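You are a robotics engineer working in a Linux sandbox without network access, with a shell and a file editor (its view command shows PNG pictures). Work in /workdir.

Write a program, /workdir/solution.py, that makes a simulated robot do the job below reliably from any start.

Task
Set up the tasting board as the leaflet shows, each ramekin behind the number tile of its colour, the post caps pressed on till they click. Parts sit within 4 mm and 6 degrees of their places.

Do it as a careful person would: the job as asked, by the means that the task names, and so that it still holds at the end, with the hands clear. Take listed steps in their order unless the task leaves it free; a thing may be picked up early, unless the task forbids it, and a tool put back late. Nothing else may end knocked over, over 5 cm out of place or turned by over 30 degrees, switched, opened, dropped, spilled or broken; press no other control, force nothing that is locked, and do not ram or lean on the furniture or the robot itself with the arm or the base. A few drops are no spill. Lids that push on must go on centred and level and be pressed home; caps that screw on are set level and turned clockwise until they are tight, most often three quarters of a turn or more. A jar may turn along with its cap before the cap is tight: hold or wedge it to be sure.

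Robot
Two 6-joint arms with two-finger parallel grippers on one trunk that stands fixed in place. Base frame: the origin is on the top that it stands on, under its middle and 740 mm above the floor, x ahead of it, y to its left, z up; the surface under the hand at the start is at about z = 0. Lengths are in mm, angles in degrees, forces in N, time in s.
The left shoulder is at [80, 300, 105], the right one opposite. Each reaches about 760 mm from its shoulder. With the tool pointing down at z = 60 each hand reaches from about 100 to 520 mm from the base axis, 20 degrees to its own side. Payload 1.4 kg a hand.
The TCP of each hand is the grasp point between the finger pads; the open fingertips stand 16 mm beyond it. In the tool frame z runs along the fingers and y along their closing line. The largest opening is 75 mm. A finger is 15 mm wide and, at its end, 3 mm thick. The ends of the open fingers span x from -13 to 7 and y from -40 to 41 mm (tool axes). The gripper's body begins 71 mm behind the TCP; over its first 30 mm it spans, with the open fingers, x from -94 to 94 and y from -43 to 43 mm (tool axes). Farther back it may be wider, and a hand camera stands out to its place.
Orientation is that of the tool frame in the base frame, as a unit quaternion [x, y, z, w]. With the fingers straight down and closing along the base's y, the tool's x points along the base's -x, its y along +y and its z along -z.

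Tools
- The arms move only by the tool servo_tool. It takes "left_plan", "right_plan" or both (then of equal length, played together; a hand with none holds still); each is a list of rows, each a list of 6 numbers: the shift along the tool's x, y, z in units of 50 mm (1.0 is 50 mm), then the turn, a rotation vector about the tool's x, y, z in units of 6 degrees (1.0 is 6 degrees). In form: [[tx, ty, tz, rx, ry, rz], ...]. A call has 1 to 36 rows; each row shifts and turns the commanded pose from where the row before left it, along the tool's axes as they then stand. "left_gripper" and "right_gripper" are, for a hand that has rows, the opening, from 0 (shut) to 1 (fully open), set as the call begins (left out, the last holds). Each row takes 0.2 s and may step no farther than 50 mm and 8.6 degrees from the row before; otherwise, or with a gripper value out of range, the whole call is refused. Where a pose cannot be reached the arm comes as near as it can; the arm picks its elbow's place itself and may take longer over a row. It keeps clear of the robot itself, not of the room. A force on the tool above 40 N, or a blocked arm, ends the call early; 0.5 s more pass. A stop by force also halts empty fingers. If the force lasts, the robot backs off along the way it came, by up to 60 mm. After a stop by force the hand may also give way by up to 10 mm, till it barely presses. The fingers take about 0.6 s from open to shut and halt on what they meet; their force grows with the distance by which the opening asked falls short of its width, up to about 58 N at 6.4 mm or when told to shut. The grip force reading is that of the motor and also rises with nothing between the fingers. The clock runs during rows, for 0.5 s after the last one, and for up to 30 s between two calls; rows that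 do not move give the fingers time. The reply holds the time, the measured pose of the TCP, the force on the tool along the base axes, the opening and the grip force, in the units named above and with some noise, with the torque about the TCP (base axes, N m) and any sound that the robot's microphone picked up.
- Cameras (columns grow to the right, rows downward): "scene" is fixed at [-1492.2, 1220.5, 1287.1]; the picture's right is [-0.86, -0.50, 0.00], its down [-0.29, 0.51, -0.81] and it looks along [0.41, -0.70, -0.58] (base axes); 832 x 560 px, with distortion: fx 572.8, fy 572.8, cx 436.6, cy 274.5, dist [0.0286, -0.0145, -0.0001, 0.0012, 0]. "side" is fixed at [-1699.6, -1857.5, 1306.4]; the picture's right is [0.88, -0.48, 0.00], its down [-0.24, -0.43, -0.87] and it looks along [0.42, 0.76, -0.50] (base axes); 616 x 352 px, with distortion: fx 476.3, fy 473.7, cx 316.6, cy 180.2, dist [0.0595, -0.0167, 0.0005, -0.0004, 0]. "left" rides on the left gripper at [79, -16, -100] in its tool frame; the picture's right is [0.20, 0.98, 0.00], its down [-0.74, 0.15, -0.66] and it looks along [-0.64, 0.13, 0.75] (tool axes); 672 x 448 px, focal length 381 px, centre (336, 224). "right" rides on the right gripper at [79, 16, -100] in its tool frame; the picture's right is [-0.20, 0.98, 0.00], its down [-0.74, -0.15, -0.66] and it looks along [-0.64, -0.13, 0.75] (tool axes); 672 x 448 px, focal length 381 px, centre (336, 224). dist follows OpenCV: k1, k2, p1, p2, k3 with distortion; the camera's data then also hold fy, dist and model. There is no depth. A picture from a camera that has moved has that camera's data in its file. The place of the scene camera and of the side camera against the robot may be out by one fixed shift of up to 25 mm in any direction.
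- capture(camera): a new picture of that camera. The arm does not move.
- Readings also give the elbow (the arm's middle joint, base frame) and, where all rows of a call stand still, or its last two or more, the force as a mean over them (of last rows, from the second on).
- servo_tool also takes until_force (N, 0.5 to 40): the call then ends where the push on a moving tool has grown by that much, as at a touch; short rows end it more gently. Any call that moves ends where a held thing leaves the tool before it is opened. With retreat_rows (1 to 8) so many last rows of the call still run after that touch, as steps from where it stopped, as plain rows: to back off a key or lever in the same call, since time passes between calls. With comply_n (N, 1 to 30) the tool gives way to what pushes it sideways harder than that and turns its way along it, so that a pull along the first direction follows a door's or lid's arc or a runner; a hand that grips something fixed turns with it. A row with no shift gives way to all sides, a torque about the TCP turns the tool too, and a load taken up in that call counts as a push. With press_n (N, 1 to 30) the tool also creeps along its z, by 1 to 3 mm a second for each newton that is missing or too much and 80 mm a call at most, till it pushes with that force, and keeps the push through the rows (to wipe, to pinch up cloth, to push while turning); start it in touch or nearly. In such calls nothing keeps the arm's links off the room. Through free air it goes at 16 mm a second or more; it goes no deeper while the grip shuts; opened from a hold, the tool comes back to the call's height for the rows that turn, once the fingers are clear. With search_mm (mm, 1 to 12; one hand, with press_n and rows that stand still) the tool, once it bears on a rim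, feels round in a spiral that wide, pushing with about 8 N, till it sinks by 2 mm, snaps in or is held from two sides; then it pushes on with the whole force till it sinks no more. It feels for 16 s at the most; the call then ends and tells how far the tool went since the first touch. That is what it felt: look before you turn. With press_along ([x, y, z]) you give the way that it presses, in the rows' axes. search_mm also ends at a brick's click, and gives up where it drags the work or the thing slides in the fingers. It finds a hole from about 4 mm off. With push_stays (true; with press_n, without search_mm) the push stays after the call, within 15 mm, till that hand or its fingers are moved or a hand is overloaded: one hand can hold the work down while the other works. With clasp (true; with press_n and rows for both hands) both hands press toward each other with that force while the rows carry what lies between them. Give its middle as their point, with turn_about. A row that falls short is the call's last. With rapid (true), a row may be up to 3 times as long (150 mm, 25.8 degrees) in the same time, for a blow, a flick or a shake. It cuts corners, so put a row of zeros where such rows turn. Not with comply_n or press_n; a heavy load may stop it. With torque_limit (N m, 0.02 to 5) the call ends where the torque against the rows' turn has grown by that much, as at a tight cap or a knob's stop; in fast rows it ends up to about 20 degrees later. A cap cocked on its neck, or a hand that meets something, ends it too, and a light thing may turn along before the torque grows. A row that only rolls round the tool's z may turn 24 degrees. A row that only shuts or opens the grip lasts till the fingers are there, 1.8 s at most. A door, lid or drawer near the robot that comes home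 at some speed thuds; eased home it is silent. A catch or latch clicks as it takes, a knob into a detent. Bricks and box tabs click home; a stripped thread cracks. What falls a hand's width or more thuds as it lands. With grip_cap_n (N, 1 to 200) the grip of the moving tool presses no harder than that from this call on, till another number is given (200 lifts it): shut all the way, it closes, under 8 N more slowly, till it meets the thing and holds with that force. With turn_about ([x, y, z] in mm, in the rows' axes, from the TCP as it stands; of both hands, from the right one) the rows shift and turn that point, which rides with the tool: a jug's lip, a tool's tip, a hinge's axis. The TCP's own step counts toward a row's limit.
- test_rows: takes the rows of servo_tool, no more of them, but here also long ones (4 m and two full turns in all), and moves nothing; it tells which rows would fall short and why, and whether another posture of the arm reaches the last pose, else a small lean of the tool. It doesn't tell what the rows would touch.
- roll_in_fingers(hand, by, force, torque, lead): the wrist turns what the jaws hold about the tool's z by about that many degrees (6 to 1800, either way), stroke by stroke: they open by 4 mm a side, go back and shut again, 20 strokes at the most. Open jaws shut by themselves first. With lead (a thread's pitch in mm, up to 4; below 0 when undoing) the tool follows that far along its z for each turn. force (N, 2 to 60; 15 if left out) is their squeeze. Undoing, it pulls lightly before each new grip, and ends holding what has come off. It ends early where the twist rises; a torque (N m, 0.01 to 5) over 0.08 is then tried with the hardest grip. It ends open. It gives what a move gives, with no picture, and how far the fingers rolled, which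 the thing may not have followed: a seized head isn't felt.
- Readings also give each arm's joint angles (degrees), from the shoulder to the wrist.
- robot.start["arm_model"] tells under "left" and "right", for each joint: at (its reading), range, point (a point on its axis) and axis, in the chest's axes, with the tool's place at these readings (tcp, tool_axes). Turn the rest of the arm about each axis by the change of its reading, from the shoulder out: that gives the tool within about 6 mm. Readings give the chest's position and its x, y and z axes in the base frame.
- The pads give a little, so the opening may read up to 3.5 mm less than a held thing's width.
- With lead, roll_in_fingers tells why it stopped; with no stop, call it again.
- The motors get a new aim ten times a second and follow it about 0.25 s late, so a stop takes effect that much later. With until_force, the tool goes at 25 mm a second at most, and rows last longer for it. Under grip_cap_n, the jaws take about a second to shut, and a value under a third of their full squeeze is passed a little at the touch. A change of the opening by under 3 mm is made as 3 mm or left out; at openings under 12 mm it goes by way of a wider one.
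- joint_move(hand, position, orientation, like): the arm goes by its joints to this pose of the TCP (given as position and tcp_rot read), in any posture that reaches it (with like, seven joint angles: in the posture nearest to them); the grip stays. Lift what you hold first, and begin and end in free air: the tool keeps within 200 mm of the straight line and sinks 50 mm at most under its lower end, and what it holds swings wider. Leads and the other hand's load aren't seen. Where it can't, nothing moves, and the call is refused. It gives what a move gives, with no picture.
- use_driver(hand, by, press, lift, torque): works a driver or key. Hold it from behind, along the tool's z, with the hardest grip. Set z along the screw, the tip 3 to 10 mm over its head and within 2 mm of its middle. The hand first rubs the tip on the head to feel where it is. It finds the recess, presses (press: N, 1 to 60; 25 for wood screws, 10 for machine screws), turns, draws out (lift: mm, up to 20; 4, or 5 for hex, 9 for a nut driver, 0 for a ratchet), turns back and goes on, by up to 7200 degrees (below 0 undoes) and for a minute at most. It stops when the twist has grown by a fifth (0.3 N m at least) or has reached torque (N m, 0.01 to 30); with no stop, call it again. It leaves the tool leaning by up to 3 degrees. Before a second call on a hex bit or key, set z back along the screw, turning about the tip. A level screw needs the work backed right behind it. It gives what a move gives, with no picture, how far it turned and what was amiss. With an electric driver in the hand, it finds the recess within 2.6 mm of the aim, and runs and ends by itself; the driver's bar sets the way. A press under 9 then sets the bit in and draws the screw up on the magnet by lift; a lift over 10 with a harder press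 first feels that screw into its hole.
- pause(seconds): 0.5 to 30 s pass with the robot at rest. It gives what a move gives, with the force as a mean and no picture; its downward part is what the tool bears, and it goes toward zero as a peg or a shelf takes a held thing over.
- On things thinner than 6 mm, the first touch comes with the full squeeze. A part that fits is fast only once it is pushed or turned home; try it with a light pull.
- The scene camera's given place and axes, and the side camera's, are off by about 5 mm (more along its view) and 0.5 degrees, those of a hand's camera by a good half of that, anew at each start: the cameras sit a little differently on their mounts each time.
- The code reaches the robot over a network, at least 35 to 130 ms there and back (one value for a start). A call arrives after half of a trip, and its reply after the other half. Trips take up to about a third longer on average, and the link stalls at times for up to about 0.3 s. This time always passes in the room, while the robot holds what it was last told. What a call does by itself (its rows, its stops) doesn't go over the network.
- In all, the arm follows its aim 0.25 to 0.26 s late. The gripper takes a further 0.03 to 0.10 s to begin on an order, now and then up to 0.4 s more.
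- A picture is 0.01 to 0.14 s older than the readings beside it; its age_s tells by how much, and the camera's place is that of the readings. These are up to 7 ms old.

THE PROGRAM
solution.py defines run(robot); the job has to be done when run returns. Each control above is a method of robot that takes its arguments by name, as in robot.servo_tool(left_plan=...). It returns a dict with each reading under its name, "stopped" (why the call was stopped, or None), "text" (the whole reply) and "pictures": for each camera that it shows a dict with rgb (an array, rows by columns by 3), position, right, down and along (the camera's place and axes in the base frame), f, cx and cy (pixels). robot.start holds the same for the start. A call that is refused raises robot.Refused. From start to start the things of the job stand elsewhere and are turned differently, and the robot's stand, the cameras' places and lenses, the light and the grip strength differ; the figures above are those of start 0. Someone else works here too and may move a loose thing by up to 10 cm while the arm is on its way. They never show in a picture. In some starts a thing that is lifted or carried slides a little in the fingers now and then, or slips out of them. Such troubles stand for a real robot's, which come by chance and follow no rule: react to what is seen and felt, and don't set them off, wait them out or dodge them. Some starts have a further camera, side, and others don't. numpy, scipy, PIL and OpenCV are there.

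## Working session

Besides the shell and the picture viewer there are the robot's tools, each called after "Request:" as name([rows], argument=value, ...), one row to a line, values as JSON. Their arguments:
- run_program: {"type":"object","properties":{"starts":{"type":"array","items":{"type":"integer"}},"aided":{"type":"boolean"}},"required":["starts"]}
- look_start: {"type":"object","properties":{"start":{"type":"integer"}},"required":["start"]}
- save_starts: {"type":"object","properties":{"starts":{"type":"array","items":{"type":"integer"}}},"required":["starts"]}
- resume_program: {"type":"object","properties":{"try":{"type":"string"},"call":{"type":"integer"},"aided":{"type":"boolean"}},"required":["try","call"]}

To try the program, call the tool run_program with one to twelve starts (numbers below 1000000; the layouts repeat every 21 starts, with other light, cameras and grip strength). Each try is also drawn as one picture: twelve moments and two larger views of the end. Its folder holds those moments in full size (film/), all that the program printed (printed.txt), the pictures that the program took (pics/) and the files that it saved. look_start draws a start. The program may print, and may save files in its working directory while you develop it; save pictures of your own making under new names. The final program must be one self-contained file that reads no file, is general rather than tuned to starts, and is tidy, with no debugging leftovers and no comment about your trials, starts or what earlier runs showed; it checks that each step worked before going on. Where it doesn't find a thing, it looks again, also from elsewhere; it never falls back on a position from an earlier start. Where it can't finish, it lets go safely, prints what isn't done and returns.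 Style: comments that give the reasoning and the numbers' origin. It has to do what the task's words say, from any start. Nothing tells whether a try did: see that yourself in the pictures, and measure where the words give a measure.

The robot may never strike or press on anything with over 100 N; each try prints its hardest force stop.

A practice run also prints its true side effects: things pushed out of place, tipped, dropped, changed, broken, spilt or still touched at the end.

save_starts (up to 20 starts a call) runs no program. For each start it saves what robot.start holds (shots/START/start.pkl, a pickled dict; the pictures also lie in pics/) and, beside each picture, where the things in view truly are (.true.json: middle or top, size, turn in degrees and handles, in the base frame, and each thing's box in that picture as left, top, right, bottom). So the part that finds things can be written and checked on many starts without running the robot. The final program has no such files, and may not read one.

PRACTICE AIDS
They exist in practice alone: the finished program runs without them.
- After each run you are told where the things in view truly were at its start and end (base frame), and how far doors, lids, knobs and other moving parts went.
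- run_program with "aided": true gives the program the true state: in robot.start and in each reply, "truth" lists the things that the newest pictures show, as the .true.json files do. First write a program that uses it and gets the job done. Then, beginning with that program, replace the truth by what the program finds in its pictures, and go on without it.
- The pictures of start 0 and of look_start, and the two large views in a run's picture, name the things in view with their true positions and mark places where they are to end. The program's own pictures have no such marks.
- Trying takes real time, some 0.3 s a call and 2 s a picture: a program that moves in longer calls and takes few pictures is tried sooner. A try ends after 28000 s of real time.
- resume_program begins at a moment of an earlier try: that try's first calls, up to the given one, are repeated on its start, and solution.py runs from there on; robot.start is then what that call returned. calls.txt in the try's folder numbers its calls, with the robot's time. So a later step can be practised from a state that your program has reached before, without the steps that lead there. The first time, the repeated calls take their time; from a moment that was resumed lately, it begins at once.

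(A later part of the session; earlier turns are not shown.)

```bash
cd /workdir && cat src/c_shapes.py src/a_geom.py
```

```text
from a_geom import *
from functools import cached_property
from scipy.spatial import ConvexHull


# ---------------------------------------------------------------- shapes

def along(a, b, step):
    """Points from a to b, about step apart, and the vector from each to the next."""
    n = max(1, int(round(np.linalg.norm(b - a) / step)))
    return a + (b - a) * (np.arange(n)[:, None] + 0.5) / n, np.tile((b - a) / n, (n, 1))


def ring(radius, n):
    angle = (np.arange(n) + 0.5) * 2 * np.pi / n
    return radius * np.stack([np.cos(angle), np.sin(angle), 0 * angle], -1)


def oblong(x, y):
    return np.array([[-x, -y, 0], [x, -y, 0], [x, y, 0], [-x, y, 0]]) / 2


class Piece:
    """A convex solid. A smooth one shows only its outline, any other shows its edges."""

    def __init__(self, corners, smooth=False):
        self.corners, self.smooth = np.array(corners, float), smooth
        self.centre = (self.corners.min(0) + self.corners.max(0)) / 2
        self.radius = np.linalg.norm(self.corners - self.centre, axis=1).max()
        self.edges = []  # start, end and the normals of the two faces that meet there
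        if smooth:
            normals = np.vstack([ring(1, 12) @ turn(2, 15 * DEG), [[0, 0, 1], [0, 0, -1]]])
        else:
            hull = ConvexHull(self.corners)
            faces = hull.equations[:, :3]
            normals = np.unique(faces.round(4) + 0.0, axis=0)
            for i, others in enumerate(hull.neighbors):
                for k, j in enumerate(others):
                    if i < j and faces[i] @ faces[j] < 0.97:
                        self.edges.append((*self.corners[np.delete(hull.simplices[i], k)], faces[i], faces[j]))
        self.planes = np.column_stack([normals, -(self.corners @ normals.T).max(0)])

    def skin(self, step):
        """Points all over the surface, about step apart."""
        low, high = self.corners.min(0), self.corners.max(0)
        axes = [np.linspace(a, b, int(np.ceil((b - a) / step)) + 1) for a, b in zip(low, high)]
        points = np.stack(np.meshgrid(*axes), -1).reshape(-1, 3)
        points = points[np.abs((points @ self.planes[:, :3].T + self.planes[:, 3]).max(1)) < 0.6 * step]
        for _ in range(4):
            gap = points @ self.planes[:, :3].T + self.planes[:, 3]
            points = points - self.planes[gap.argmax(1), :3] * gap.max(1)[:, None]
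        points = np.vstack([along(a, b, step)[0] for a, b, _, _ in self.edges] + [points])
        points = points[np.unique(np.round(points / (0.7 * step)), axis=0, return_index=True)[1]]
        return points if self.smooth else np.vstack([self.corners, points])


def box(x, y, z):
    """A block between the given bounds; a single number stands for a centred length."""
    x, y, z = [(-s / 2, s / 2) if np.isscalar(s) else s for s in (x, y, z)]
    return Piece([[a, b, c] for a in x for b in y for c in z])


def lathe(profile):
    """The solid that a profile of (radius, height) sweeps about z."""
    return Piece(np.vstack([ring(r, 48) + [0, 0, z] for r, z in profile]), smooth=True)


def rim(loop, at, wall=0, frame=np.eye(4)):
    """The edges of a loop that lies level in that frame. With wall 1 or -1 they only count where
    the wall below them, facing out or in, is seen as well."""
    loop, up = apply(frame, loop + at), frame[:3, 2]
    return [(a, b, up, wall * unit(np.cross(b - a, up)) if wall else up)
            for a, b in zip(loop, np.roll(loop, -1, 0))]


class Solids:
    """Placed shapes, for asking what they hide and how near things come to them."""

    def __init__(self, placed):
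        centres, radii, planes = [], [], []
        for _, shape, T in placed:
            back = inv(T)
            for piece in shape.pieces:
                centres.append(apply(T, piece.centre))
                radii.append(piece.radius)
                planes.append(np.resize(piece.planes @ back, (14, 4)))
        self.centres, self.radii = np.reshape(centres, (-1, 3)), np.array(radii)
        self.planes = np.reshape(planes, (-1, 14, 4))

    def bar(self, solids, grow=0):
        """Adds solids, given by their planes, that are in the way but hide nothing."""
        for planes in solids:
            self.planes = np.vstack([self.planes, [np.resize(planes, (14, 4)) - [0, 0, 0, grow]]])

    def hide(self, eye, points, grow, skip=None):
        """Which points lie behind a solid that is grown by that many mm."""
        hidden = np.zeros(len(points), bool)
        if not len(points):
            return hidden
        rays = points - eye
        to = self.centres - eye
        share = (to @ rays.T / (rays * rays).sum(1)).clip(0, 1)
        near = ((to * to).sum(1)[:, None] - 2 * share * (to @ rays.T) + share ** 2 * (rays * rays).sum(1)
                < (self.radii[:, None] + abs(grow) + 1) ** 2)
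        if skip is not None:
            near &= ~skip
        for k in np.flatnonzero(near.any(1)):
            planes, which = self.planes[k], near[k] & ~hidden
            start, rate = planes[:, :3] @ eye + planes[:, 3] - grow, rays[which] @ planes[:, :3].T
            cut = -start / np.where(np.abs(rate) < 1e-9, 1e-9, rate)
            enter = np.where(rate <= -1e-9, cut, 0).max(1).clip(0, None)
            hidden[which] = enter < np.where(rate > -1e-9, cut, 1).min(1).clip(None, 1)
        return hidden

    def gap(self, points):
        """How far each point is at least from each solid (solids x points); negative inside."""
        return (self.planes[..., :3] @ points.T + self.planes[..., 3:]).max(1)

    def gaps(self, shape, T, reach):
        """For each pose of a shape, how far it stays from all the solids, up to reach."""
        least = np.full(len(T), float(reach))
        near = self.gap(T[:, :3, :3] @ shape.centre + T[:, :3, 3]) < shape.radius + reach
        solid, which = np.nonzero(near)
        patches, middles, sizes = shape.skin
        for first in range(0, len(solid), 4000):
            batch = slice(first, first + 4000)
            planes = self.planes[solid[batch]] @ T[which[batch]]
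            pair, patch = np.nonzero((planes @ middles.T).max(1) < sizes + reach)
            np.minimum.at(least, which[batch][pair], (planes[pair] @ patches[patch]).max(1).min(1))
        return least


class Shape:
    """Convex pieces, and rims (of holes, say) that lie on the first of them."""

    def __init__(self, pieces, rims=(), step=6):
        self.pieces, self.rims, self.step = pieces, rims, step
        self.corners = np.vstack([p.corners for p in pieces])
        self.centre = (self.corners.min(0) + self.corners.max(0)) / 2
        self.radius = np.linalg.norm(self.corners - self.centre, axis=1).max()
        lines = [([e], i, True) for i, p in enumerate(pieces) for e in p.edges] + [(r, 0, False) for r in rims]
        rows = [np.zeros((0, 15))]
        for number, (edges, piece, border) in enumerate(lines):
            for a, b, one, other in edges:
                points, steps = along(a, b, 1.0)
                rows.append(np.hstack([points, steps, np.tile([*one, *other, number, piece, border], (len(points), 1))]))
        self.marks, self.lines = np.vstack(rows), len(lines)
        self.solid, self.glimpses = Solids([(None, self, np.eye(4))]), {}

    @cached_property
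    def surface(self):
        return np.vstack([p.skin(self.step) for p in self.pieces])

    @cached_property
    def skin(self):
        """Points of the surface in patches of 16 neighbours, with each patch's middle and radius."""
        todo, patches = [self.surface], []
        while todo:
            points = todo.pop()
            if len(points) > 16:
                points = points[np.argsort(points[:, np.ptp(points, axis=0).argmax()])]
                todo += np.split(points, [16 * ((len(points) + 31) // 32)])
            else:
                patches.append(np.resize(np.column_stack([points, np.ones(len(points))]), (16, 4)))
        middles = (np.min(patches, 1) + np.max(patches, 1)) / 2
        return np.swapaxes(patches, 1, 2), middles, np.linalg.norm(patches - middles[:, None], axis=2).max(1)

    def outline(self, eye, f, px):
        """What an eye at that place sees of the shape, about px pixels apart: points, directions
        and the line that each belongs to."""
        m = self.marks
        ray = unit(eye - m[:, :3])
        one, other = (ray * m[:, 6:9]).sum(1), (ray * m[:, 9:12]).sum(1)
        crease, border = np.minimum(one, other) > 0.1, (one * other < 0) & (m[:, 14] > 0)
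        rows = [m[crease | border][:, [0, 1, 2, 3, 4, 5, 12, 13]]]
        for i, piece in enumerate(self.pieces):
            if piece.smooth:
                ahead = unit(piece.centre - eye)
                side = unit(np.cross(ahead, [0.01, 0.02, 1]))
                seen = (piece.corners - eye) @ np.array([side, np.cross(ahead, side), ahead]).T
                hull = cv2.convexHull((1000 * seen[:, :2] / seen[:, 2:]).astype(np.float32), returnPoints=False)[:, 0]
                loop = piece.corners[np.append(hull, hull[0])]
                run = np.append(0, np.linalg.norm(np.diff(loop, axis=0), axis=1).cumsum())
                stops = np.linspace(0, run[-1], int(run[-1] / 0.7) + 2)
                loop = np.column_stack([np.interp(stops, run, c) for c in loop.T])
                steps = np.diff(loop, axis=0)
                quarter = np.round(np.arctan2(steps @ side, steps @ np.cross(ahead, side)) / (np.pi / 2)) % 4
                rows.append(np.column_stack([loop[:-1] + steps / 2, steps, self.lines + 4 * i + quarter,
                                             np.full(len(steps), i)]))
        m = np.vstack(rows)
        ray = m[:, :3] - eye
        length = np.linalg.norm(np.cross(m[:, 3:6], ray), axis=1) / (ray * ray).sum(1) * f
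        m = m[np.diff(np.floor(length.cumsum() / px), prepend=0) > 0]
        m = m[~self.solid.hide(eye, m[:, :3], 0.2, m[:, 7] == np.arange(len(self.pieces))[:, None])]
        return m[:, :3], unit(m[:, 3:6]), m[:, 6].astype(int)

    def glimpse(self, eyes, count):
        """That many outline points and directions for each eye, cached by the way it looks."""
        keys, which = np.unique(np.round(unit(eyes - self.centre) * 4) @ [1, 9, 81], return_inverse=True)
        for k, key in enumerate(keys):
            if (key, count) not in self.glimpses:
                eye = self.centre + 400 * unit(eyes[which == k] - self.centre).mean(0)
                points, directions, lines = self.outline(eye, 380, 2)
                run = np.cumsum(np.bincount(lines)[lines] ** -0.5)  # short lines tell the most
                chosen = np.searchsorted(run, (np.arange(count) + 0.5) / count * run[-1])
                self.glimpses[key, count] = np.hstack([points, directions])[chosen].astype(np.float32)
        return np.array([self.glimpses[key, count] for key in keys])[which]


# All sizes are in mm and were measured by fitting edges in calibrated pictures. Each thing's origin
# lies in the middle of its foot; x is its length (to the robot's right on the board), z is up.
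BOARD_TOP = 24
COLUMNS = (-114, -38, 38, 114)  # of recesses, slots and spoon holes
POST_X, RAIL_Y, RECESS_Y, SLOT_Y = 156, 52, -6, -56
BOWL = pose([0, -1.85, 114.5], turn(0, 90 * DEG))  # a spoon's bowl is half an ellipsoid, hollow towards -y
OVAL = ring(1, 48) * [12, 16.85, 0]
SHEET = pose(R=turn(0, 62 * DEG))  # the leaflet is an A3 sheet that leans back, with a dark panel low on the right
SHAPES = {
    "board": Shape([box(348, 140, (0, BOARD_TOP))],
                   [rim(ring(27.75, 48), (x, RECESS_Y, BOARD_TOP), -1) for x in COLUMNS]
                   + [rim(oblong(41, 7), (x, SLOT_Y, BOARD_TOP)) for x in COLUMNS]
                   + [rim(ring(4.6, 24), (x, RAIL_Y, BOARD_TOP)) for x in COLUMNS]
                   + [rim(oblong(14.6, 14.6), (x, RAIL_Y, BOARD_TOP)) for x in (-POST_X, POST_X)]),
    "rail": Shape([box(344, 24, (0.2, 11.8))],
                  [rim(ring(4.9, 24), (x, 0, 11.8)) for x in COLUMNS]
                  + [rim(ring(5.5, 24), (x, 0, 11.8)) for x in (-POST_X, POST_X)]),
    "post": Shape([box(19.7, 19.7, (14, 62.9)), box(13.8, 13.8, (0, 14.5)), lathe([(5, 62), (5, 84.6), (3.9, 85.8)])]),
    "cap": Shape([lathe([(10, 0), (10.3, 0.7), (10.3, 13), (9, 15.4), (5.5, 17.1), (0.1, 17.8)])]),
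    "ramekin": Shape([lathe([(26.3, 32.4), (27.15, 33.2), (26.1, 34.1)]), lathe([(24.8, 0), (26.45, 1.5), (26.45, 32.8)])],
                     [rim(ring(24.95, 48), (0, 0, 34.2))]),
    "spoon": Shape([Piece(apply(BOWL, np.vstack([OVAL * np.cos(a) - [0, 0, 5.45 * np.sin(a)] for a in np.linspace(0, 1.5, 7)])), True),
                    lathe([(4, 0), (4, 100.6)])], [rim(OVAL, (0, 0, 0), 1, BOWL)]),
    "tile": Shape([box(39.4, 5.5, (0, 35.9))]),
    "post stand": Shape([box(115.7, 35.8, (0, 19.8))]),
    "spoon stand": Shape([box(224.3, 40, (0, 32))], [rim(ring(4.6, 24), (x, 0, 32)) for x in (-90, -30, 30, 90)]),
    "tile stand": Shape([box(270.5, 29.8, (0, 13.6))]),
    "leaflet": Shape([Piece(apply(SHEET, box(420, (0, 297), (-0.6, 0)).corners))],
                     [[edge] for edge in rim(oblong(171, 66.5), (101, 45.5, 0), 0, SHEET)]),
}
# Where the parts sit in their stands.
SEATS = {"post": [flat(x, 0, 6) for x in (-36, 36)],
         "spoon": [flat(x, 0, 5, np.pi / 2) for x in (-90, -30, 30, 90)],
         "tile": [flat(x, 0, 5) for x in (-108, -36, 36, 108)]}
STEM = Shape([lathe([(4, 0), (4, 42)])])  # as much of a spoon as looks the same however it is spun or leans


def finger(side):
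    """One finger in the tool frame with its pad at y = 0: a thin tip and a wedge behind it."""
    tip, knee, root = ([(x, side * y, z) for x in (5.8, 0.92 * z - 20.2) for y in (0.47 - 0.048 * z, outer)]
                       for z, outer in ((15.6, 2.8), (-11.3, 7.55), (-52, 24.7)))
    return Shape([Piece(tip + knee), Piece(knee + root)])


FINGERS = {side: finger(side) for side in (-1, 1)}
SLIDES = {side: Shape([box((-76, 6), (3 * side, 25 * side), (-62, -52)),
                       box((-80, 6), (-35 * side, 25 * side), (-72, -62))], step=12) for side in (-1, 1)}
PALM = Shape([box((-94, 7), 90, (-80, -70)), box((-94, 24), 90, (-101, -80)), box((-76, -12), 64, (-195, -101)),
              box((-12, 80), 40, (-132, -110))], step=14)  # the last piece stands for the camera's stalk
CAMERA = Shape([box(28, 28, (-26, 3))], step=10)  # in the camera's own frame
LINKS = [Shape([box(x, 80, (-40, z))], step=30) for x, z in ((80, 300), ((-85, 40), 285), ((-82, 40), 112))]
TRUNK = Shape([lathe([(55, 0), (55, 45)]), lathe([(22, 45), (22, 700)])])
FOOT = Shape([box(104, 104, (0, 25)), lathe([(48, 25), (48, 130)])])
import cv2
import numpy as np
from scipy.spatial.transform import Rotation

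DEG = np.pi / 180
HANDS = ("left", "right")


# ---------------------------------------------------------------- poses and the arm's geometry

def turn(axis, angle):
    """Rotation matrices about the coordinate axis 0, 1 or 2, for one angle or an array of them."""
    angle = np.asarray(angle, float)
    i, j = (axis + 1) % 3, (axis + 2) % 3
    R = np.zeros(angle.shape + (3, 3))
    R[..., axis, axis] = 1
    R[..., i, i] = R[..., j, j] = np.cos(angle)
    R[..., j, i] = np.sin(angle)
    R[..., i, j] = -R[..., j, i]
    return R


def pose(p=(0, 0, 0), R=np.eye(3)):
    p = np.asarray(p, float)
    T = np.zeros(np.broadcast_shapes(p.shape[:-1], R.shape[:-2]) + (4, 4))
    T[..., :3, :3], T[..., :3, 3], T[..., 3, 3] = R, p, 1
    return T


def flat(x, y, z=0.0, yaw=0.0):
    return pose([x, y, z], turn(2, yaw))


def inv(T):
    R = np.swapaxes(T[..., :3, :3], -1, -2)
    return pose(-(R @ T[..., :3, 3:])[..., 0], R)


def apply(T, points):
    return np.asarray(points, float) @ T[:3, :3].T + T[:3, 3]


def shifted(T, by):
    T = np.array(T)
    T[..., :3, 3] += by
    return T


def rotvec(R):
    return Rotation.from_matrix(R).as_rotvec()


def twist(x):
    """The small motion (shift, rotation vector) as a pose."""
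    return pose(x[..., :3], Rotation.from_rotvec(x[..., 3:]).as_matrix())


def offset(A, B):
    """The small motion that takes the pose A to B, in A's axes."""
    step = inv(A) @ B
    return np.concatenate([step[..., :3, 3], rotvec(step[..., :3, :3])], -1)


def adjoint(T):
    """Carries a small motion from the frame T to the frame that T is given in."""
    A = np.zeros((6, 6))
    A[:3, :3] = A[3:, 3:] = T[:3, :3]
    A[:3, 3:] = np.cross(T[:3, 3], T[:3, :3].T).T
    return A


def unit(v):
    v = np.asarray(v, float)
    return v / np.maximum(np.linalg.norm(v, axis=-1, keepdims=True), 1e-9)


def heading(T):
    return np.arctan2(T[1, 0], T[0, 0])


def pointing(yaw, pitch, roll=0.0):
    """Tool axes: fingers down, then tipped forward by pitch and swung to the bearing yaw."""
    return turn(2, yaw) @ turn(1, np.pi - np.asarray(pitch)) @ turn(2, roll)


class Chain:
    """One arm: a vertical axis, three parallel pitch axes, then wrist yaw and roll, which meet."""

    USED = [0, 1, 3, 4, 5, 6]  # the third of the seven readings is a dummy

    def __init__(self, start, hand):
        model = start["arm_model"][hand]
        chest = np.array(start["chest position"])
        self.mirrored = model["axis"][0][2] < 0
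        at, point = self.angles(model["at"]), np.array(model["point"])[self.USED] + chest
        self.limits = np.radians(model["range"])[self.USED].clip(-120 * DEG, None)
        self.base = point[0] * [1, 1, 0]
        point = (point - self.base) @ turn(2, at[0])
        self.shoulder = point[1] * [1, 0, 1]
        upper, fore = point[2] - point[1], point[3] - point[2]
        link = turn(1, at[1:4].sum())[:, 2]
        self.lengths = np.array([np.linalg.norm(upper), np.linalg.norm(fore), (point[4] - point[3]) @ link])
        self.bend = np.arctan2(fore[0], fore[2]) - at[1] - at[2]
        self.limits[2, 0] = 12 * DEG - self.bend  # short of a straight elbow, which could flip
        self.tip = np.zeros(3)
        wrist = self.fk(at)
        self.tip = apply(inv(wrist), np.array(model["tcp"]) + chest)

    def angles(self, readings):
        """Joint readings in radians. One arm counts swing, wrist yaw and roll the other way round."""
        q = np.radians(readings)[self.USED]
        return q * [-1, 1, 1, 1, -1, -1] + [0, 0, 0, 0, np.pi, 0] if self.mirrored else q

    def fit(self, T, readings):
        """The joint angles that agree best with the tool's pose as read, which scatters by 0.12 mm
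        and 0.05 degrees, and with the joints' readings, which are rounded to 0.1 degrees."""
        q = self.angles(readings)
        noise = np.repeat([0.12, 0.05 * DEG], 3)
        A = adjoint(inv(T)) @ self.screws(q) / noise[:, None]
        return q + np.linalg.solve(A.T @ A + np.eye(6) / (0.04 * DEG) ** 2, A.T @ (offset(self.fk(q), T) / noise))

    def joints(self, q):
        """Shoulder, elbow, wrist pitch axis and wrist centre."""
        angle = np.cumsum(q[..., 1:4], -1) + [0, self.bend, 0]
        links = np.stack([np.sin(angle), 0 * angle, np.cos(angle)], -1) * self.lengths[:, None]
        links = np.concatenate([0 * links[..., :1, :], links], -2)
        return self.base + (self.shoulder + np.cumsum(links, -2)) @ turn(2, -q[..., 0])

    def links(self, q):
        """The frames of upper arm, forearm and wrist link, each with z along the link."""
        angle = np.cumsum(q[..., 1:4], -1) + [0, self.bend, 0]
        return np.moveaxis(pose(self.joints(q)[..., :3, :], turn(2, q[..., :1]) @ turn(1, angle)), -3, 0)

    def fk(self, q):
        R = (turn(2, q[..., 0]) @ turn(1, q[..., 1:4].sum(-1))
             @ turn(0, q[..., 4] - np.pi / 2) @ turn(2, q[..., 5]))
        return pose(self.joints(q)[..., 3, :] + R @ self.tip, R)

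    def ik(self, T):
        """Joint angles with the elbow up; NaN beyond the arm's length."""
        R = T[..., :3, :3]
        w = T[..., :3, 3] - R @ self.tip - self.base
        swing = np.arctan2(w[..., 1], w[..., 0])
        M = turn(2, -swing) @ R
        pitch = np.arctan2(M[..., 0, 2], M[..., 2, 2]) % (2 * np.pi)
        a, b, c = self.lengths
        r = np.hypot(w[..., 0], w[..., 1]) - c * np.sin(pitch) - self.shoulder[0]
        z = w[..., 2] - c * np.cos(pitch) - self.shoulder[2]
        cos = (r * r + z * z - a * a - b * b) / (2 * a * b)
        elbow = np.arccos(np.where(np.abs(cos) < 1, cos, np.nan))
        lean = np.arctan2(r, z) - np.arctan2(b * np.sin(elbow), a + b * np.cos(elbow))
        return np.stack([swing, lean, elbow - self.bend, pitch - lean - elbow + self.bend,
                         np.pi / 2 - np.arcsin(np.clip(M[..., 1, 2], -1, 1)),
                         np.arctan2(M[..., 1, 0], M[..., 1, 1])], -1)

    def screws(self, q):
        """The motion about the base's origin that one radian of each joint gives (6 x 6)."""
        swing = turn(2, q[0])
        link = swing @ turn(1, q[1:4].sum())
        axes = np.array([[0, 0, 1], swing[:, 1], swing[:, 1], swing[:, 1], link[:, 0],
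                         link @ turn(0, q[4] - np.pi / 2)[:, 2]])
        points = np.vstack([self.base, self.joints(q)[[0, 1, 2, 3, 3]]])
        return np.vstack([np.cross(points, axes).T, axes.T])

    def jacobian(self, q, point):
        """How a point that rides with the hand moves with each joint (3 x 6)."""
        S = self.screws(q)
        return S[:3] + np.cross(S[3:].T, point).T

    def room(self, q):
        """Degrees left to the nearest joint limit; negative where the pose is out of reach."""
        gap = np.minimum(q - self.limits[:, 0], self.limits[:, 1] - q).min(-1) / DEG
        return np.nan_to_num(gap, nan=-90)

    def weight(self, q):
        """Rough gravity torque on each joint in N m, from point masses of 1.3 to 0.4 kg."""
        j = self.joints(q)
        centres = [(j[0] + j[1]) / 2, (j[1] + j[2]) / 2, (j[2] + j[3]) / 2, j[3],
                   apply(self.fk(q), [-44, 0, -100])]
        return -sum(self.jacobian(q, c)[2] * (np.arange(6) <= i + 1) * kg * 9.81e-3
                    for i, (c, kg) in enumerate(zip(centres, (1.3, 1.0, 0.45, 0.4, 0.7))))
```

```bash
cd /workdir && cat src/d_sight.py src/f_plan.py
```

```text
from c_shapes import *


# ---------------------------------------------------------------- seeing

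class View:
    """A hand camera's picture, reduced to its sharp edges, sorted by their direction."""

    BINS = 12

    def __init__(self, picture, hand):
        self.hand, self.rgb = hand, np.asarray(picture["rgb"])
        self.f, self.middle = picture["f"], np.array([picture["cx"], picture["cy"]])
        axes = np.column_stack([picture[k] for k in ("right", "down", "along")])
        self.told = pose(picture["position"], Rotation.from_matrix(axes).as_matrix())
        image = np.log(self.rgb.astype(np.float32) + 30)  # contrast then counts alike in light and shade
        fine, angle = self.slope(image, 0.8)
        broad = self.slope(image, 2.5)[0]
        y, x = np.mgrid[:fine.shape[0], :fine.shape[1]].astype(np.float32)
        dx, dy = np.cos(angle), np.sin(angle)
        before, after = (cv2.remap(fine, x + s * dx, y + s * dy, cv2.INTER_LINEAR) for s in (-1, 1))
        # Wood grain and shadows are soft, so their slope hardly grows at the finer scale. The
        # picture's median slope stands for its noise.
        edge = (fine >= before) & (fine > after) & (fine > max(0.012, 2.5 * np.median(fine))) & (fine > 1.45 * broad)
        edge[:2] = edge[-2:] = edge[:, :2] = edge[:, -2:] = False
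        shift = 0.5 * (before - after)[edge] / (before + after - 2 * fine)[edge]
        self.points = np.column_stack([x[edge] + shift * dx[edge], y[edge] + shift * dy[edge]])
        self.angles, self.pixels = angle[edge], np.argwhere(edge)
        self.cache = {}

    @staticmethod
    def slope(image, blur):
        """Strength and direction of the steepest change of colour."""
        image = cv2.GaussianBlur(image, (0, 0), blur)
        gx, gy = (cv2.Sobel(image, cv2.CV_32F, *d, scale=1 / 8) for d in ((1, 0), (0, 1)))
        xx, yy, xy = (cv2.transform(g, np.full((1, 3), 1 / 3)) for g in (gx * gx, gy * gy, gx * gy))
        return np.sqrt((xx + yy + np.hypot(xx - yy, 2 * xy)) / 2), np.arctan2(2 * xy, xx - yy) / 2

    def maps(self):
        """For each direction and pixel: the distance to the nearest such edge, and which it is."""
        if "maps" not in self.cache:
            gaps, nearest = [], []
            for b in range(self.BINS):
                chosen = np.flatnonzero(np.abs(np.sin(self.angles - b * np.pi / self.BINS)) < 0.28)
                blank = np.ones(self.rgb.shape[:2], np.uint8)
                blank[tuple(self.pixels[chosen].T)] = 0
                gap, label = cv2.distanceTransformWithLabels(blank, cv2.DIST_L2, 3, labelType=cv2.DIST_LABEL_PIXEL)
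                gaps.append(np.minimum(gap * 4, 255).astype(np.uint8))
                nearest.append(np.append(0, chosen).astype(np.uint16)[label])
            self.cache["maps"] = np.array(gaps), np.array(nearest)
        return self.cache["maps"]

    def covered(self, placed):
        """Which pixels the placed shapes (in the camera's frame) cover."""
        mask = np.zeros(self.rgb.shape[:2], np.uint8)
        for _, shape, T in placed:
            for piece in shape.pieces:
                X = apply(T, piece.corners)
                if (X[:, 2] > 10).all():
                    cv2.fillConvexPoly(mask, cv2.convexHull(self.project(X).round().astype(np.int32)), 1)
        return mask > 0

    def evidence(self, shape, seeds, shifts, reach):
        """How much better than by chance the shape's outline meets edges within reach pixels, for
        each pose (in the camera's frame) and each shift of it. What is hidden counts as nothing."""
        if reach not in self.cache:
            near = (1 - self.maps()[0][:, ::2, ::2] / np.float32(4 * reach)).clip(0, None)
            gain = np.array([n - 0.8 * cv2.blur(n, (31, 31)) - 0.15 for n in near])
            gain[:, cv2.dilate(self.covered(self.hands).astype(np.uint8), np.ones((9, 9)))[::2, ::2] > 0] = 0
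            gain[:, [0, -1]] = gain[:, :, [0, -1]] = 0
            self.cache[reach] = (100 * gain).astype(np.int8)
        gain, score = self.cache[reach], np.zeros((len(seeds), len(shifts)))
        centres = seeds[:, :3, :3] @ shape.centre + seeds[:, :3, 3]
        seen = (centres[:, 2] > 70) & self.inside(self.project(centres), -150 * (shape.radius + 80) / centres[:, 2])
        for batch in np.array_split(np.flatnonzero(seen), 1 + seen.sum() * len(shifts) // 5000):
            if len(batch):
                T = seeds[batch].astype(np.float32)
                marks = shape.glimpse(inv(T)[:, :3, 3], 48 if len(shifts) > 1 else 120)
                X = T[:, :3, :3] @ marks[..., :3].transpose(0, 2, 1) + T[:, :3, 3:]
                D = T[:, :3, :3] @ marks[..., 3:].transpose(0, 2, 1)
                run = D[:, :2] * X[:, 2:] - X[:, :2] * D[:, 2:]
                bins = np.round(np.arctan2(run[:, 0], -run[:, 1]) / np.pi * self.BINS).astype(np.int32) % self.BINS
                x, y, z = (X[:, None, k] + shifts[:, k, None].astype(np.float32) for k in range(3))
                scale = np.float32(self.f / 2) / z.clip(20, None)
                u, v = ((c * scale + np.float32(m / 2 + 0.5)).clip(0, n - 1).astype(np.int32)
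                        for c, m, n in zip((x, y), self.middle, gain.shape[:0:-1]))
                score[batch] = gain.ravel()[(bins[:, None] * gain.shape[1] + v) * gain.shape[2] + u].mean(2)
        worth = 300 / np.maximum(centres[:, 2], 300)  # far views tell less
        return score * worth[:, None] / 100, worth * self.inside(self.project(centres)) * seen

    def project(self, points):
        return points[..., :2] / np.maximum(points[..., 2:], 1) * self.f + self.middle

    def inside(self, uv, margin=3):
        h, w = self.rgb.shape[:2]
        return (uv[..., 0] > margin) & (uv[..., 0] < w - margin) & (uv[..., 1] > margin) & (uv[..., 1] < h - margin)

    def cells(self, uv, bins):
        h, w = self.rgb.shape[:2]
        return (bins * h + (uv[..., 1] + 0.5).astype(int).clip(0, h - 1)) * w + (uv[..., 0] + 0.5).astype(int).clip(0, w - 1)

    def place(self, T, points, directions):
        """Pixels, normals and direction bins of a shape's marks, with T its pose in the camera."""
        X = apply(T, points)
        uv = self.project(X)
        normal = unit(self.project(X + 0.1 * directions @ T[:3, :3].T) - uv) @ np.array([[0, 1], [-1, 0]])
        return uv, normal, np.round(np.arctan2(normal[:, 1], normal[:, 0]) / np.pi * self.BINS).astype(int) % self.BINS

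    def motion(self, T, points):
        """How those pixels move with a small motion of the shape in its own frame (N x 2 x 6)."""
        X = apply(T, points)
        rows = (T[None, :2, :3] - (X[:, :2] / X[:, 2:])[:, :, None] * T[2, :3]) * (self.f / X[:, 2])[:, None, None]
        return np.concatenate([rows, np.cross(points[:, None], rows)], 2)


class Match:
    """Fits one shape to a view's edges. T is its expected pose in the camera, spread the
    covariance of that pose in its own frame, others what may hide it (in the camera's frame)."""

    def __init__(self, view, shape, T, spread, others):
        self.view, self.shape, self.expected, self.others = view, shape, T, others
        self.spread = spread + np.diag([1e-4] * 3 + [1e-9] * 3)
        self.trust = np.linalg.inv(self.spread)
        self.sample(T)
        self.T, self.share, self.found, self.sought, self.surprise = T, 0.0, 0, self.votes.sum(), 0.0

    def sample(self, T):
        eye = inv(T)[:3, 3]
        px = np.clip(self.view.f * self.shape.radius / np.linalg.norm(eye - self.shape.centre) / 18, 1.5, 4)
        points, directions, lines = self.shape.outline(eye, self.view.f, px)
        X = apply(T, points)
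        keep = (X[:, 2] > 20) & self.view.inside(self.view.project(X))
        keep[keep] = ~self.others.hide(np.zeros(3), X[keep], 0.9)
        self.points, self.directions, self.lines = points[keep], directions[keep], lines[keep]
        self.count = len(self.points)
        self.votes = np.minimum(1, 20 / np.bincount(self.lines)[self.lines])  # long lines fit too easily

    def guesses(self, rng):
        """Likely poses to start from: random ones are weeded and bred at ever finer scales."""
        few = slice(None, None, max(1, self.count // 150))
        points = self.points[few]
        uv, normal, bins = self.view.place(self.expected, points, self.directions[few])
        root = np.linalg.cholesky(self.spread)
        moves = self.view.motion(self.expected, points) @ root
        blur = np.sqrt((np.einsum("ni,nij->nj", normal, moves) ** 2).sum(1).mean())
        if blur < 0.7:
            return [self.expected], 2.5
        gaps, size = self.view.maps()[0].ravel(), 1.0
        tries = np.vstack([np.zeros(6), 1.2 * rng.standard_normal((int(np.clip(250 * blur, 500, 4000)), 6))])
        while True:
            reach = max(2.0, 0.8 * blur * size)
            gap = gaps[self.view.cells(uv + (tries @ moves.reshape(-1, 6).T).reshape(len(tries), -1, 2), bins)]
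            score = (1 - gap / (4 * reach)).clip(0, None) @ self.votes[few] / self.votes[few].sum() - 0.003 * (tries ** 2).sum(1)
            best = tries[np.argsort(-score)[:max(25, len(tries) // 25)]]
            if blur * size < 1.5:
                break
            size *= 0.55
            tries = np.vstack([best, np.repeat(best, 24, 0) + 0.7 * size * rng.standard_normal((24 * len(best), 6))])
        chosen = []
        for x in best:
            if len(chosen) < 3 and all(np.sqrt(((moves @ (x - y)) ** 2).sum(1).mean()) > 2 for y in chosen):
                chosen.append(x)
        return [self.expected @ twist(root @ x) for x in chosen], 3.0 + 0.15 * blur

    def settle(self, T, reach):
        """Gauss-Newton steps towards the nearest edges, with a shrinking reach in pixels."""
        for step in range(7):
            if step in (0, 3):
                self.sample(T)
            if self.count < 8:
                return None
            uv, normal, bins = self.view.place(T, self.points, self.directions)
            to = self.view.points[self.view.maps()[1].ravel()[self.view.cells(uv, bins)]] - uv
            miss = (to * normal).sum(1)
            scale = max(1.3, reach * 0.75 ** step)
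            weight = (1 - (miss / scale) ** 2).clip(0, None) ** 2 * (np.linalg.norm(to, axis=1) < scale + 1.5)
            hit = (np.abs(miss) < 1) & (weight > 0)
            # Each mark is good to 0.4 px, but a whole line may be drawn 0.25 px off.
            weight /= 0.4 ** 2 + 0.25 ** 2 * np.bincount(self.lines, weight)[self.lines]
            J = np.einsum("ni,nij->nj", normal, self.view.motion(T, self.points))
            A, b, x = J.T @ (J * weight[:, None]), J.T @ (weight * miss), offset(self.expected, T)
            if step < 6:
                T = T @ twist(np.linalg.solve(A + self.trust, b - self.trust @ x))
        return dict(T=T, information=A, pull=b, found=self.votes @ hit, sought=self.votes.sum(),
                    share=self.votes @ hit / self.votes.sum(), surprise=x @ self.trust @ x,
                    marks=(uv, hit, miss, self.lines, self.points))

    def run(self, rng):
        if self.count >= 8:
            starts, reach = self.guesses(rng)
            fits = [fit for fit in (self.settle(T, reach) for T in starts) if fit]
            if fits:
                self.__dict__.update(max(fits, key=lambda fit: fit["share"] - 0.004 * fit["surprise"]))
        return self
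from e_world import *
from scipy.sparse.csgraph import shortest_path


# ---------------------------------------------------------------- planning

def raised(T, by):
    return shifted(T, np.multiply.outer(by, [0, 0, 1.0]))


class Space:
    """The room that one arm has among the things, the robot's own body and the other arm."""

    LEVER = np.array([500, 500, 400, 260, 190, 100])  # about how far a radian of each joint moves the hand

    def __init__(self, world, hand, without=(), other=True, fence=True, extra=(), postures=()):
        self.world, self.hand, self.load = world, hand, world.load(hand)
        placed = world.placed([self.load, *without]) + list(extra)
        feet = [(None, FOOT, h.parent.T @ pose(h.chain.base)) for h in world.hands.values()]
        self.robot, self.solids = (Solids(more + feet + [(None, TRUNK, np.eye(4))]) for more in ([], placed))
        self.solids.bar([[0, 0, 1, 0]])
        self.solids.bar(Solids([(t, t.shape, t.T) for t in world.all("leaflet") if t.lost]).planes)
        if other:  # the robot would swerve by itself if its arms came much nearer
            self.solids.bar(Solids(world.body(world.other(hand))).planes, 18)
        for q in postures:  # where the other arm is about to go
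            self.solids.bar(Solids(world.body(world.other(hand), q)).planes, 22)
        if fence:  # away from the job's things, the neighbours' may stand; their jars are 75 mm tall
            turf = np.vstack(world.turf + [apply(T, FOOT.corners) for _, _, T in feet])[:, :2]
            self.solids.bar([[[-x, -y, 0, 45 - d], [0, 0, 1, -90]] for x, y, d in ConvexHull(turf).equations])

    def clearance(self, Q, width=None, reach=20, solids=None):
        """Millimetres to spare in each posture. The fingers may come 3 mm nearer than the rest."""
        parts = self.world.body(self.hand, Q, width)[:-1]
        if self.load and width is None:
            parts.append((self.load, self.load.shape, self.hand.fk(Q) @ self.load.T))
        spare = [3 * (shape not in FINGERS.values()) for _, shape, _ in parts]
        return np.min([(solids or self.solids).gaps(shape, T, reach + 3) - s for (_, shape, T), s in zip(parts, spare)], 0)

    def route(self, goal, height=0):
        """Postures to pass on the way to the goal, keeping 14 mm from everything except near the
        two ends, and by preference above that height. None if there is no way."""
        hand, rng = self.hand, self.world.rng
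        ends = np.array([hand.true(), goal])
        tools, tight = hand.fk(ends), self.clearance(ends)
        inward = unit((hand.chain.base - tools[:, :3, 3]) * [1, 1, 0])

        def open_way(Q, margin):
            far = np.abs((Q[:, None] - ends) * self.LEVER).max(2)
            return self.clearance(Q, reach=margin) >= np.minimum(margin, (tight - 1 + 0.2 * far).min(1))

        nodes, verdicts = ends, {}
        for margin, count, scatter in ((14, 50, 1), (14, 150, 2), (8, 200, 2), (4, 300, 3), (min(3, tight.min() - 2), 200, 2)):
            more = [hand.ik(raised(tools, z)) for z in (15, 35, 70, 120)] + [ends - [0, a * DEG, 0, 0, 0, 0] for a in (5, 10, 20)]
            more += [hand.ik(shifted(raised(tools, z), inward * d)) for z in (35, 100) for d in (70, 140, 220)]
            share = (rng.uniform(-0.2, 1.2, (count, 1)) + rng.normal(0, 0.25 * (scatter - 1), (count, 6))).clip(0, 1)
            noise = rng.standard_normal((count, 6)) * [3, 6, 8, 8, 4, 4] * scatter - [0, 10, 0, 0, 0, 0]
            more = np.vstack(more + [ends[0] + share * (ends[1] - ends[0]) + noise * DEG])
            more = more[hand.room(more) > 4]
            nodes = np.vstack([nodes, more[open_way(more, margin) & (hand.fk(more)[:, 2, 2] < -0.3)]])
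            at = hand.fk(nodes)[:, :3, 3]
            low = (height - np.minimum.outer(at[:, 2], at[:, 2])).clip(0, None)
            height = min(150, height + 80)  # if no way is found so low, it is sought higher up
            cost = (30 + np.linalg.norm((nodes[:, None] - nodes) * self.LEVER, axis=2)
                    + low / 30 * np.linalg.norm(at[:, None, :2] - at[:, :2], axis=2))
            verdicts = {edge: True for edge, good in verdicts.items() if good}
            for _ in range(70):
                back, path = shortest_path(cost, "D", indices=1, return_predecessors=True)[1], [0]
                while path[-1] > 1 or len(path) == 1:
                    path.append(back[path[-1]])
                if path[-1] < 0:
                    break
                for i, j in zip(path, path[1:]):
                    if (i, j) not in verdicts:
                        steps = int(np.linalg.norm((nodes[i] - nodes[j]) * self.LEVER) / 8) + 2
                        verdicts[i, j] = open_way(np.linspace(nodes[i], nodes[j], steps), margin).all()
                    if not verdicts[i, j]:  # other long legs from these two are likely to be barred as well
                        cost[[i, j]] *= 1.05
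                        cost[:, [i, j]] *= 1.05
                        cost[i, j] = cost[j, i] = 0
                        break
                else:
                    return nodes[path[1:]]
        return None

    def fingers(self):
        """The hand's fingers in the frame of its camera."""
        back = inv(self.world.where(self.hand.camera))
        return Solids([(None, shape, back @ T) for _, shape, T in self.world.body(self.hand)[:4]])

    def vantages(self, target, near, far, floor, count=1500):
        """Random free postures in which the camera has the target in the part of its picture that
        the fingers leave open. The tool is no lower than the floor; the present posture comes first."""
        hand, rng = self.hand, self.world.rng
        self.solids.bar(self.robot.planes, 18)  # nearer than that, the robot may hold the arm back
        bearing = np.arctan2(*(target - hand.chain.base)[1::-1]) + rng.uniform(-1.6, 1.6, count)
        R = pointing(bearing, rng.uniform(-20, 55, count) * DEG, rng.normal(0, 0.25, count))
        ray = unit(rng.uniform([-0.6, -0.4, 1], [0.6, 0.2, 1], (count, 3))) * rng.uniform(near, far, (count, 1))
        keep = ~self.fingers().hide(np.zeros(3), ray, 9)
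        Q = hand.ik(pose(target - (R @ apply(hand.camera.T, ray)[..., None])[..., 0], R)[keep])
        Q = Q[(hand.room(Q) > 5) & (hand.fk(Q)[:, 2, 3] > floor)]
        return np.vstack([hand.true(), Q[self.clearance(Q) > 14]])


class Grip:
    """A way to hold a part: the fingers close level across that width, on the point at that height
    and shift from its middle, with the tool tipped by pitch towards the bearing."""

    def __init__(self, width, height, bearing, pitch, shift=0, force=60):
        self.width, self.opening, self.force, self.name = width, width + 15, force, (width, bearing, pitch, shift)
        # The pads' last 16 mm do the holding, so the point lies 8 mm beyond the TCP.
        self.tool = pose([shift, 0, height], pointing(bearing * DEG, pitch * DEG)) @ pose([0, 0, -8])
        # A slight pitch shows the camera most; a grip off the middle lets a long part droop.
        self.cost, self.low = 0.04 * abs(pitch - 12) + 0.015 * abs(shift), False


# The fingertips reach up to 9.6 mm below the point that they hold, which sets the heights.
GRIPS = {"ramekin": [Grip(52.7, 22, 0, p) for p in range(0, 56, 6)],
         "post": [Grip(20, 42, 0, p) for p in range(0, 56, 6)],
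         "rail": [Grip(24, 11.5, 0, p, x) for p in range(-12, 43, 6) for x in range(-100, 101, 25)],
         "cap": [Grip(20.6, 11.8, 0, p) for p in range(-20, 46, 5)],
         # Held hard by its edges, a spoon's bowl would creep round until it lay flat between the pads.
         "spoon": [Grip(width, z, b + half, p, 0, force) for width, z, b, most, force in ((24, 114, 90, 60, 20), (8, 87, 0, 70, 60))
                   for half in (0, 180) for p in range(0, most + 1, 5)],
         "tile": [Grip(40, 26, 90, p) for p in range(0, 46, 5)]}
# In how many turns about its upright axis a part looks the same; 0 for round ones.
TURNS = {"ramekin": 0, "post": 4, "rail": 2, "cap": 0, "spoon": 1, "tile": 2}
# Of a part on its side: how high its axis lies, and where it can be held, as width, distance from
# its middle towards its top, and bearing (0 to close across the axis, 90 to close along it).
LYING = {"ramekin": (26.7, [(52.7, 2, 0), (34, 0, 90)]), "post": (9.9, [(20, -16, 0), (20, 0, 0), (20, 12, 0)]),
         "cap": (10.3, [(20.6, 2.9, 0), (20.6, -2.4, 0), (17.8, 0, 90)]), "tile": (2.9, [(40, 6, 0), (36, 0, 90)]),
         "spoon": (4, [(8, -50, 0), (8, -28, 0), (8, -8, 0), (24, 48, 0)]), "rail": (12, [(11.6, 0, 90)])}


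def laid(part, T):
    """The pose in which a part lies level along x, with its middle at the origin and the same side
    up as in the pose T."""
    side = np.arctan2(-T[2, 1], -T[2, 0])
    if TURNS[part.kind] > 1:
        faces = np.radians([90, -90, 0, 180][:TURNS[part.kind]])
        side = faces[np.cos(faces - side).argmax()]
    return pose(R=turn(1, np.pi / 2) @ turn(2, -side)) @ pose([0, 0, -part.shape.centre[2]])


def rescues(part, T):
    """Grips for a part that has fallen to the pose T. In the low ones, the fingertips go only as
    far past it as they can where it lies flat."""
    half, holds = LYING[part.kind]
    grips = []
    for pitch in range(-90, 91, 9):
        tips = 7.6 * np.cos(pitch * DEG) + 5.8 * abs(np.sin(pitch * DEG))
        for height in {0, max(0, tips + 0.5 - half)}:
            for width, shift, bearing in holds:
                for grip in (Grip(width, height, bearing + half_turn, pitch, shift) for half_turn in (0, 180)):
                    grip.tool, grip.opening = inv(laid(part, T)) @ grip.tool, width + 10
                    grip.cost, grip.low = grip.cost + 0.4 * height, bool(height)
                    grips.append(grip)
    pads = np.array([grip.tool @ pose([0, grip.width / 2, 0]) for grip in grips])
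    return [grip for grip, gap in zip(grips, part.shape.solid.gaps(FINGERS[1], pads, 1)) if gap > -1]


def backed(tool, top):
    """Where the fingertips have come off a part with that top, going up and back."""
    way = [0, 0, 1] - tool[..., :3, 2]
    return shifted(tool, way / way[..., 2:].clip(1, 2) * np.maximum(top + 28 - tool[..., 2, 3:], 20))


def stances(space, part, T, rise, grips, brush=False):
    """For each grip, how awkward it is to hold the part at the pose T, to lift it by rise and to
    come and go with open fingers, and the tool's pose for it; the cost is inf where it can't be done.
    With brush the hand may at need graze the part's neighbours, as the soft arm gives way."""
    hand, turns = space.hand, TURNS[part.kind] or 24
    tools = T @ pose(R=turn(2, np.arange(turns)[:, None] * 2 * np.pi / turns)) @ [grip.tool for grip in grips]
    away = backed(tools, apply(T, part.shape.corners)[:, 2].max())
    down = raised(tools, [4 * grip.low for grip in grips])  # there the fingertips are meant to touch
    Q = hand.ik(np.array([down, (tools + away) / 2, away, raised(tools, rise / 2), raised(tools, rise)]))
    room, gap = hand.room(Q).min(0), np.full(tools.shape[:2], 8.0)
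    able = (room > 5) & (tools[..., 2, 2] < -0.32)
    openings = np.broadcast_to([grip.opening for grip in grips], able.shape)
    for q in Q:
        gap[able] = np.minimum(gap[able], space.clearance(q[able], openings[able], 8))
        able &= gap > 1 - 4.5 * brush
    # An unbent wrist keeps its joints apart in what they do, and the hand out of the way.
    bent = 0.3 * np.abs(Q[0, ..., 5]) + np.abs(Q[0, ..., 4] - np.pi / 2)
    bent += 2 * (50 * DEG - Q[4, ..., 2] - hand.chain.bend).clip(0, None)  # a stretched arm is hard to steer
    bent[able] += 0.3 * (22 - space.clearance(Q[0][able], openings[able], 22, space.robot)).clip(0, None)  # it may be held back
    cost = np.where(able, 0.1 * (14 - room).clip(0, None) + 0.3 * (8 - gap) + 4 * (1 - gap).clip(0, None) + bent, np.inf)
    return cost.min(0) + [grip.cost / 2 for grip in grips], tools[cost.argmin(0), np.arange(len(grips))]
```

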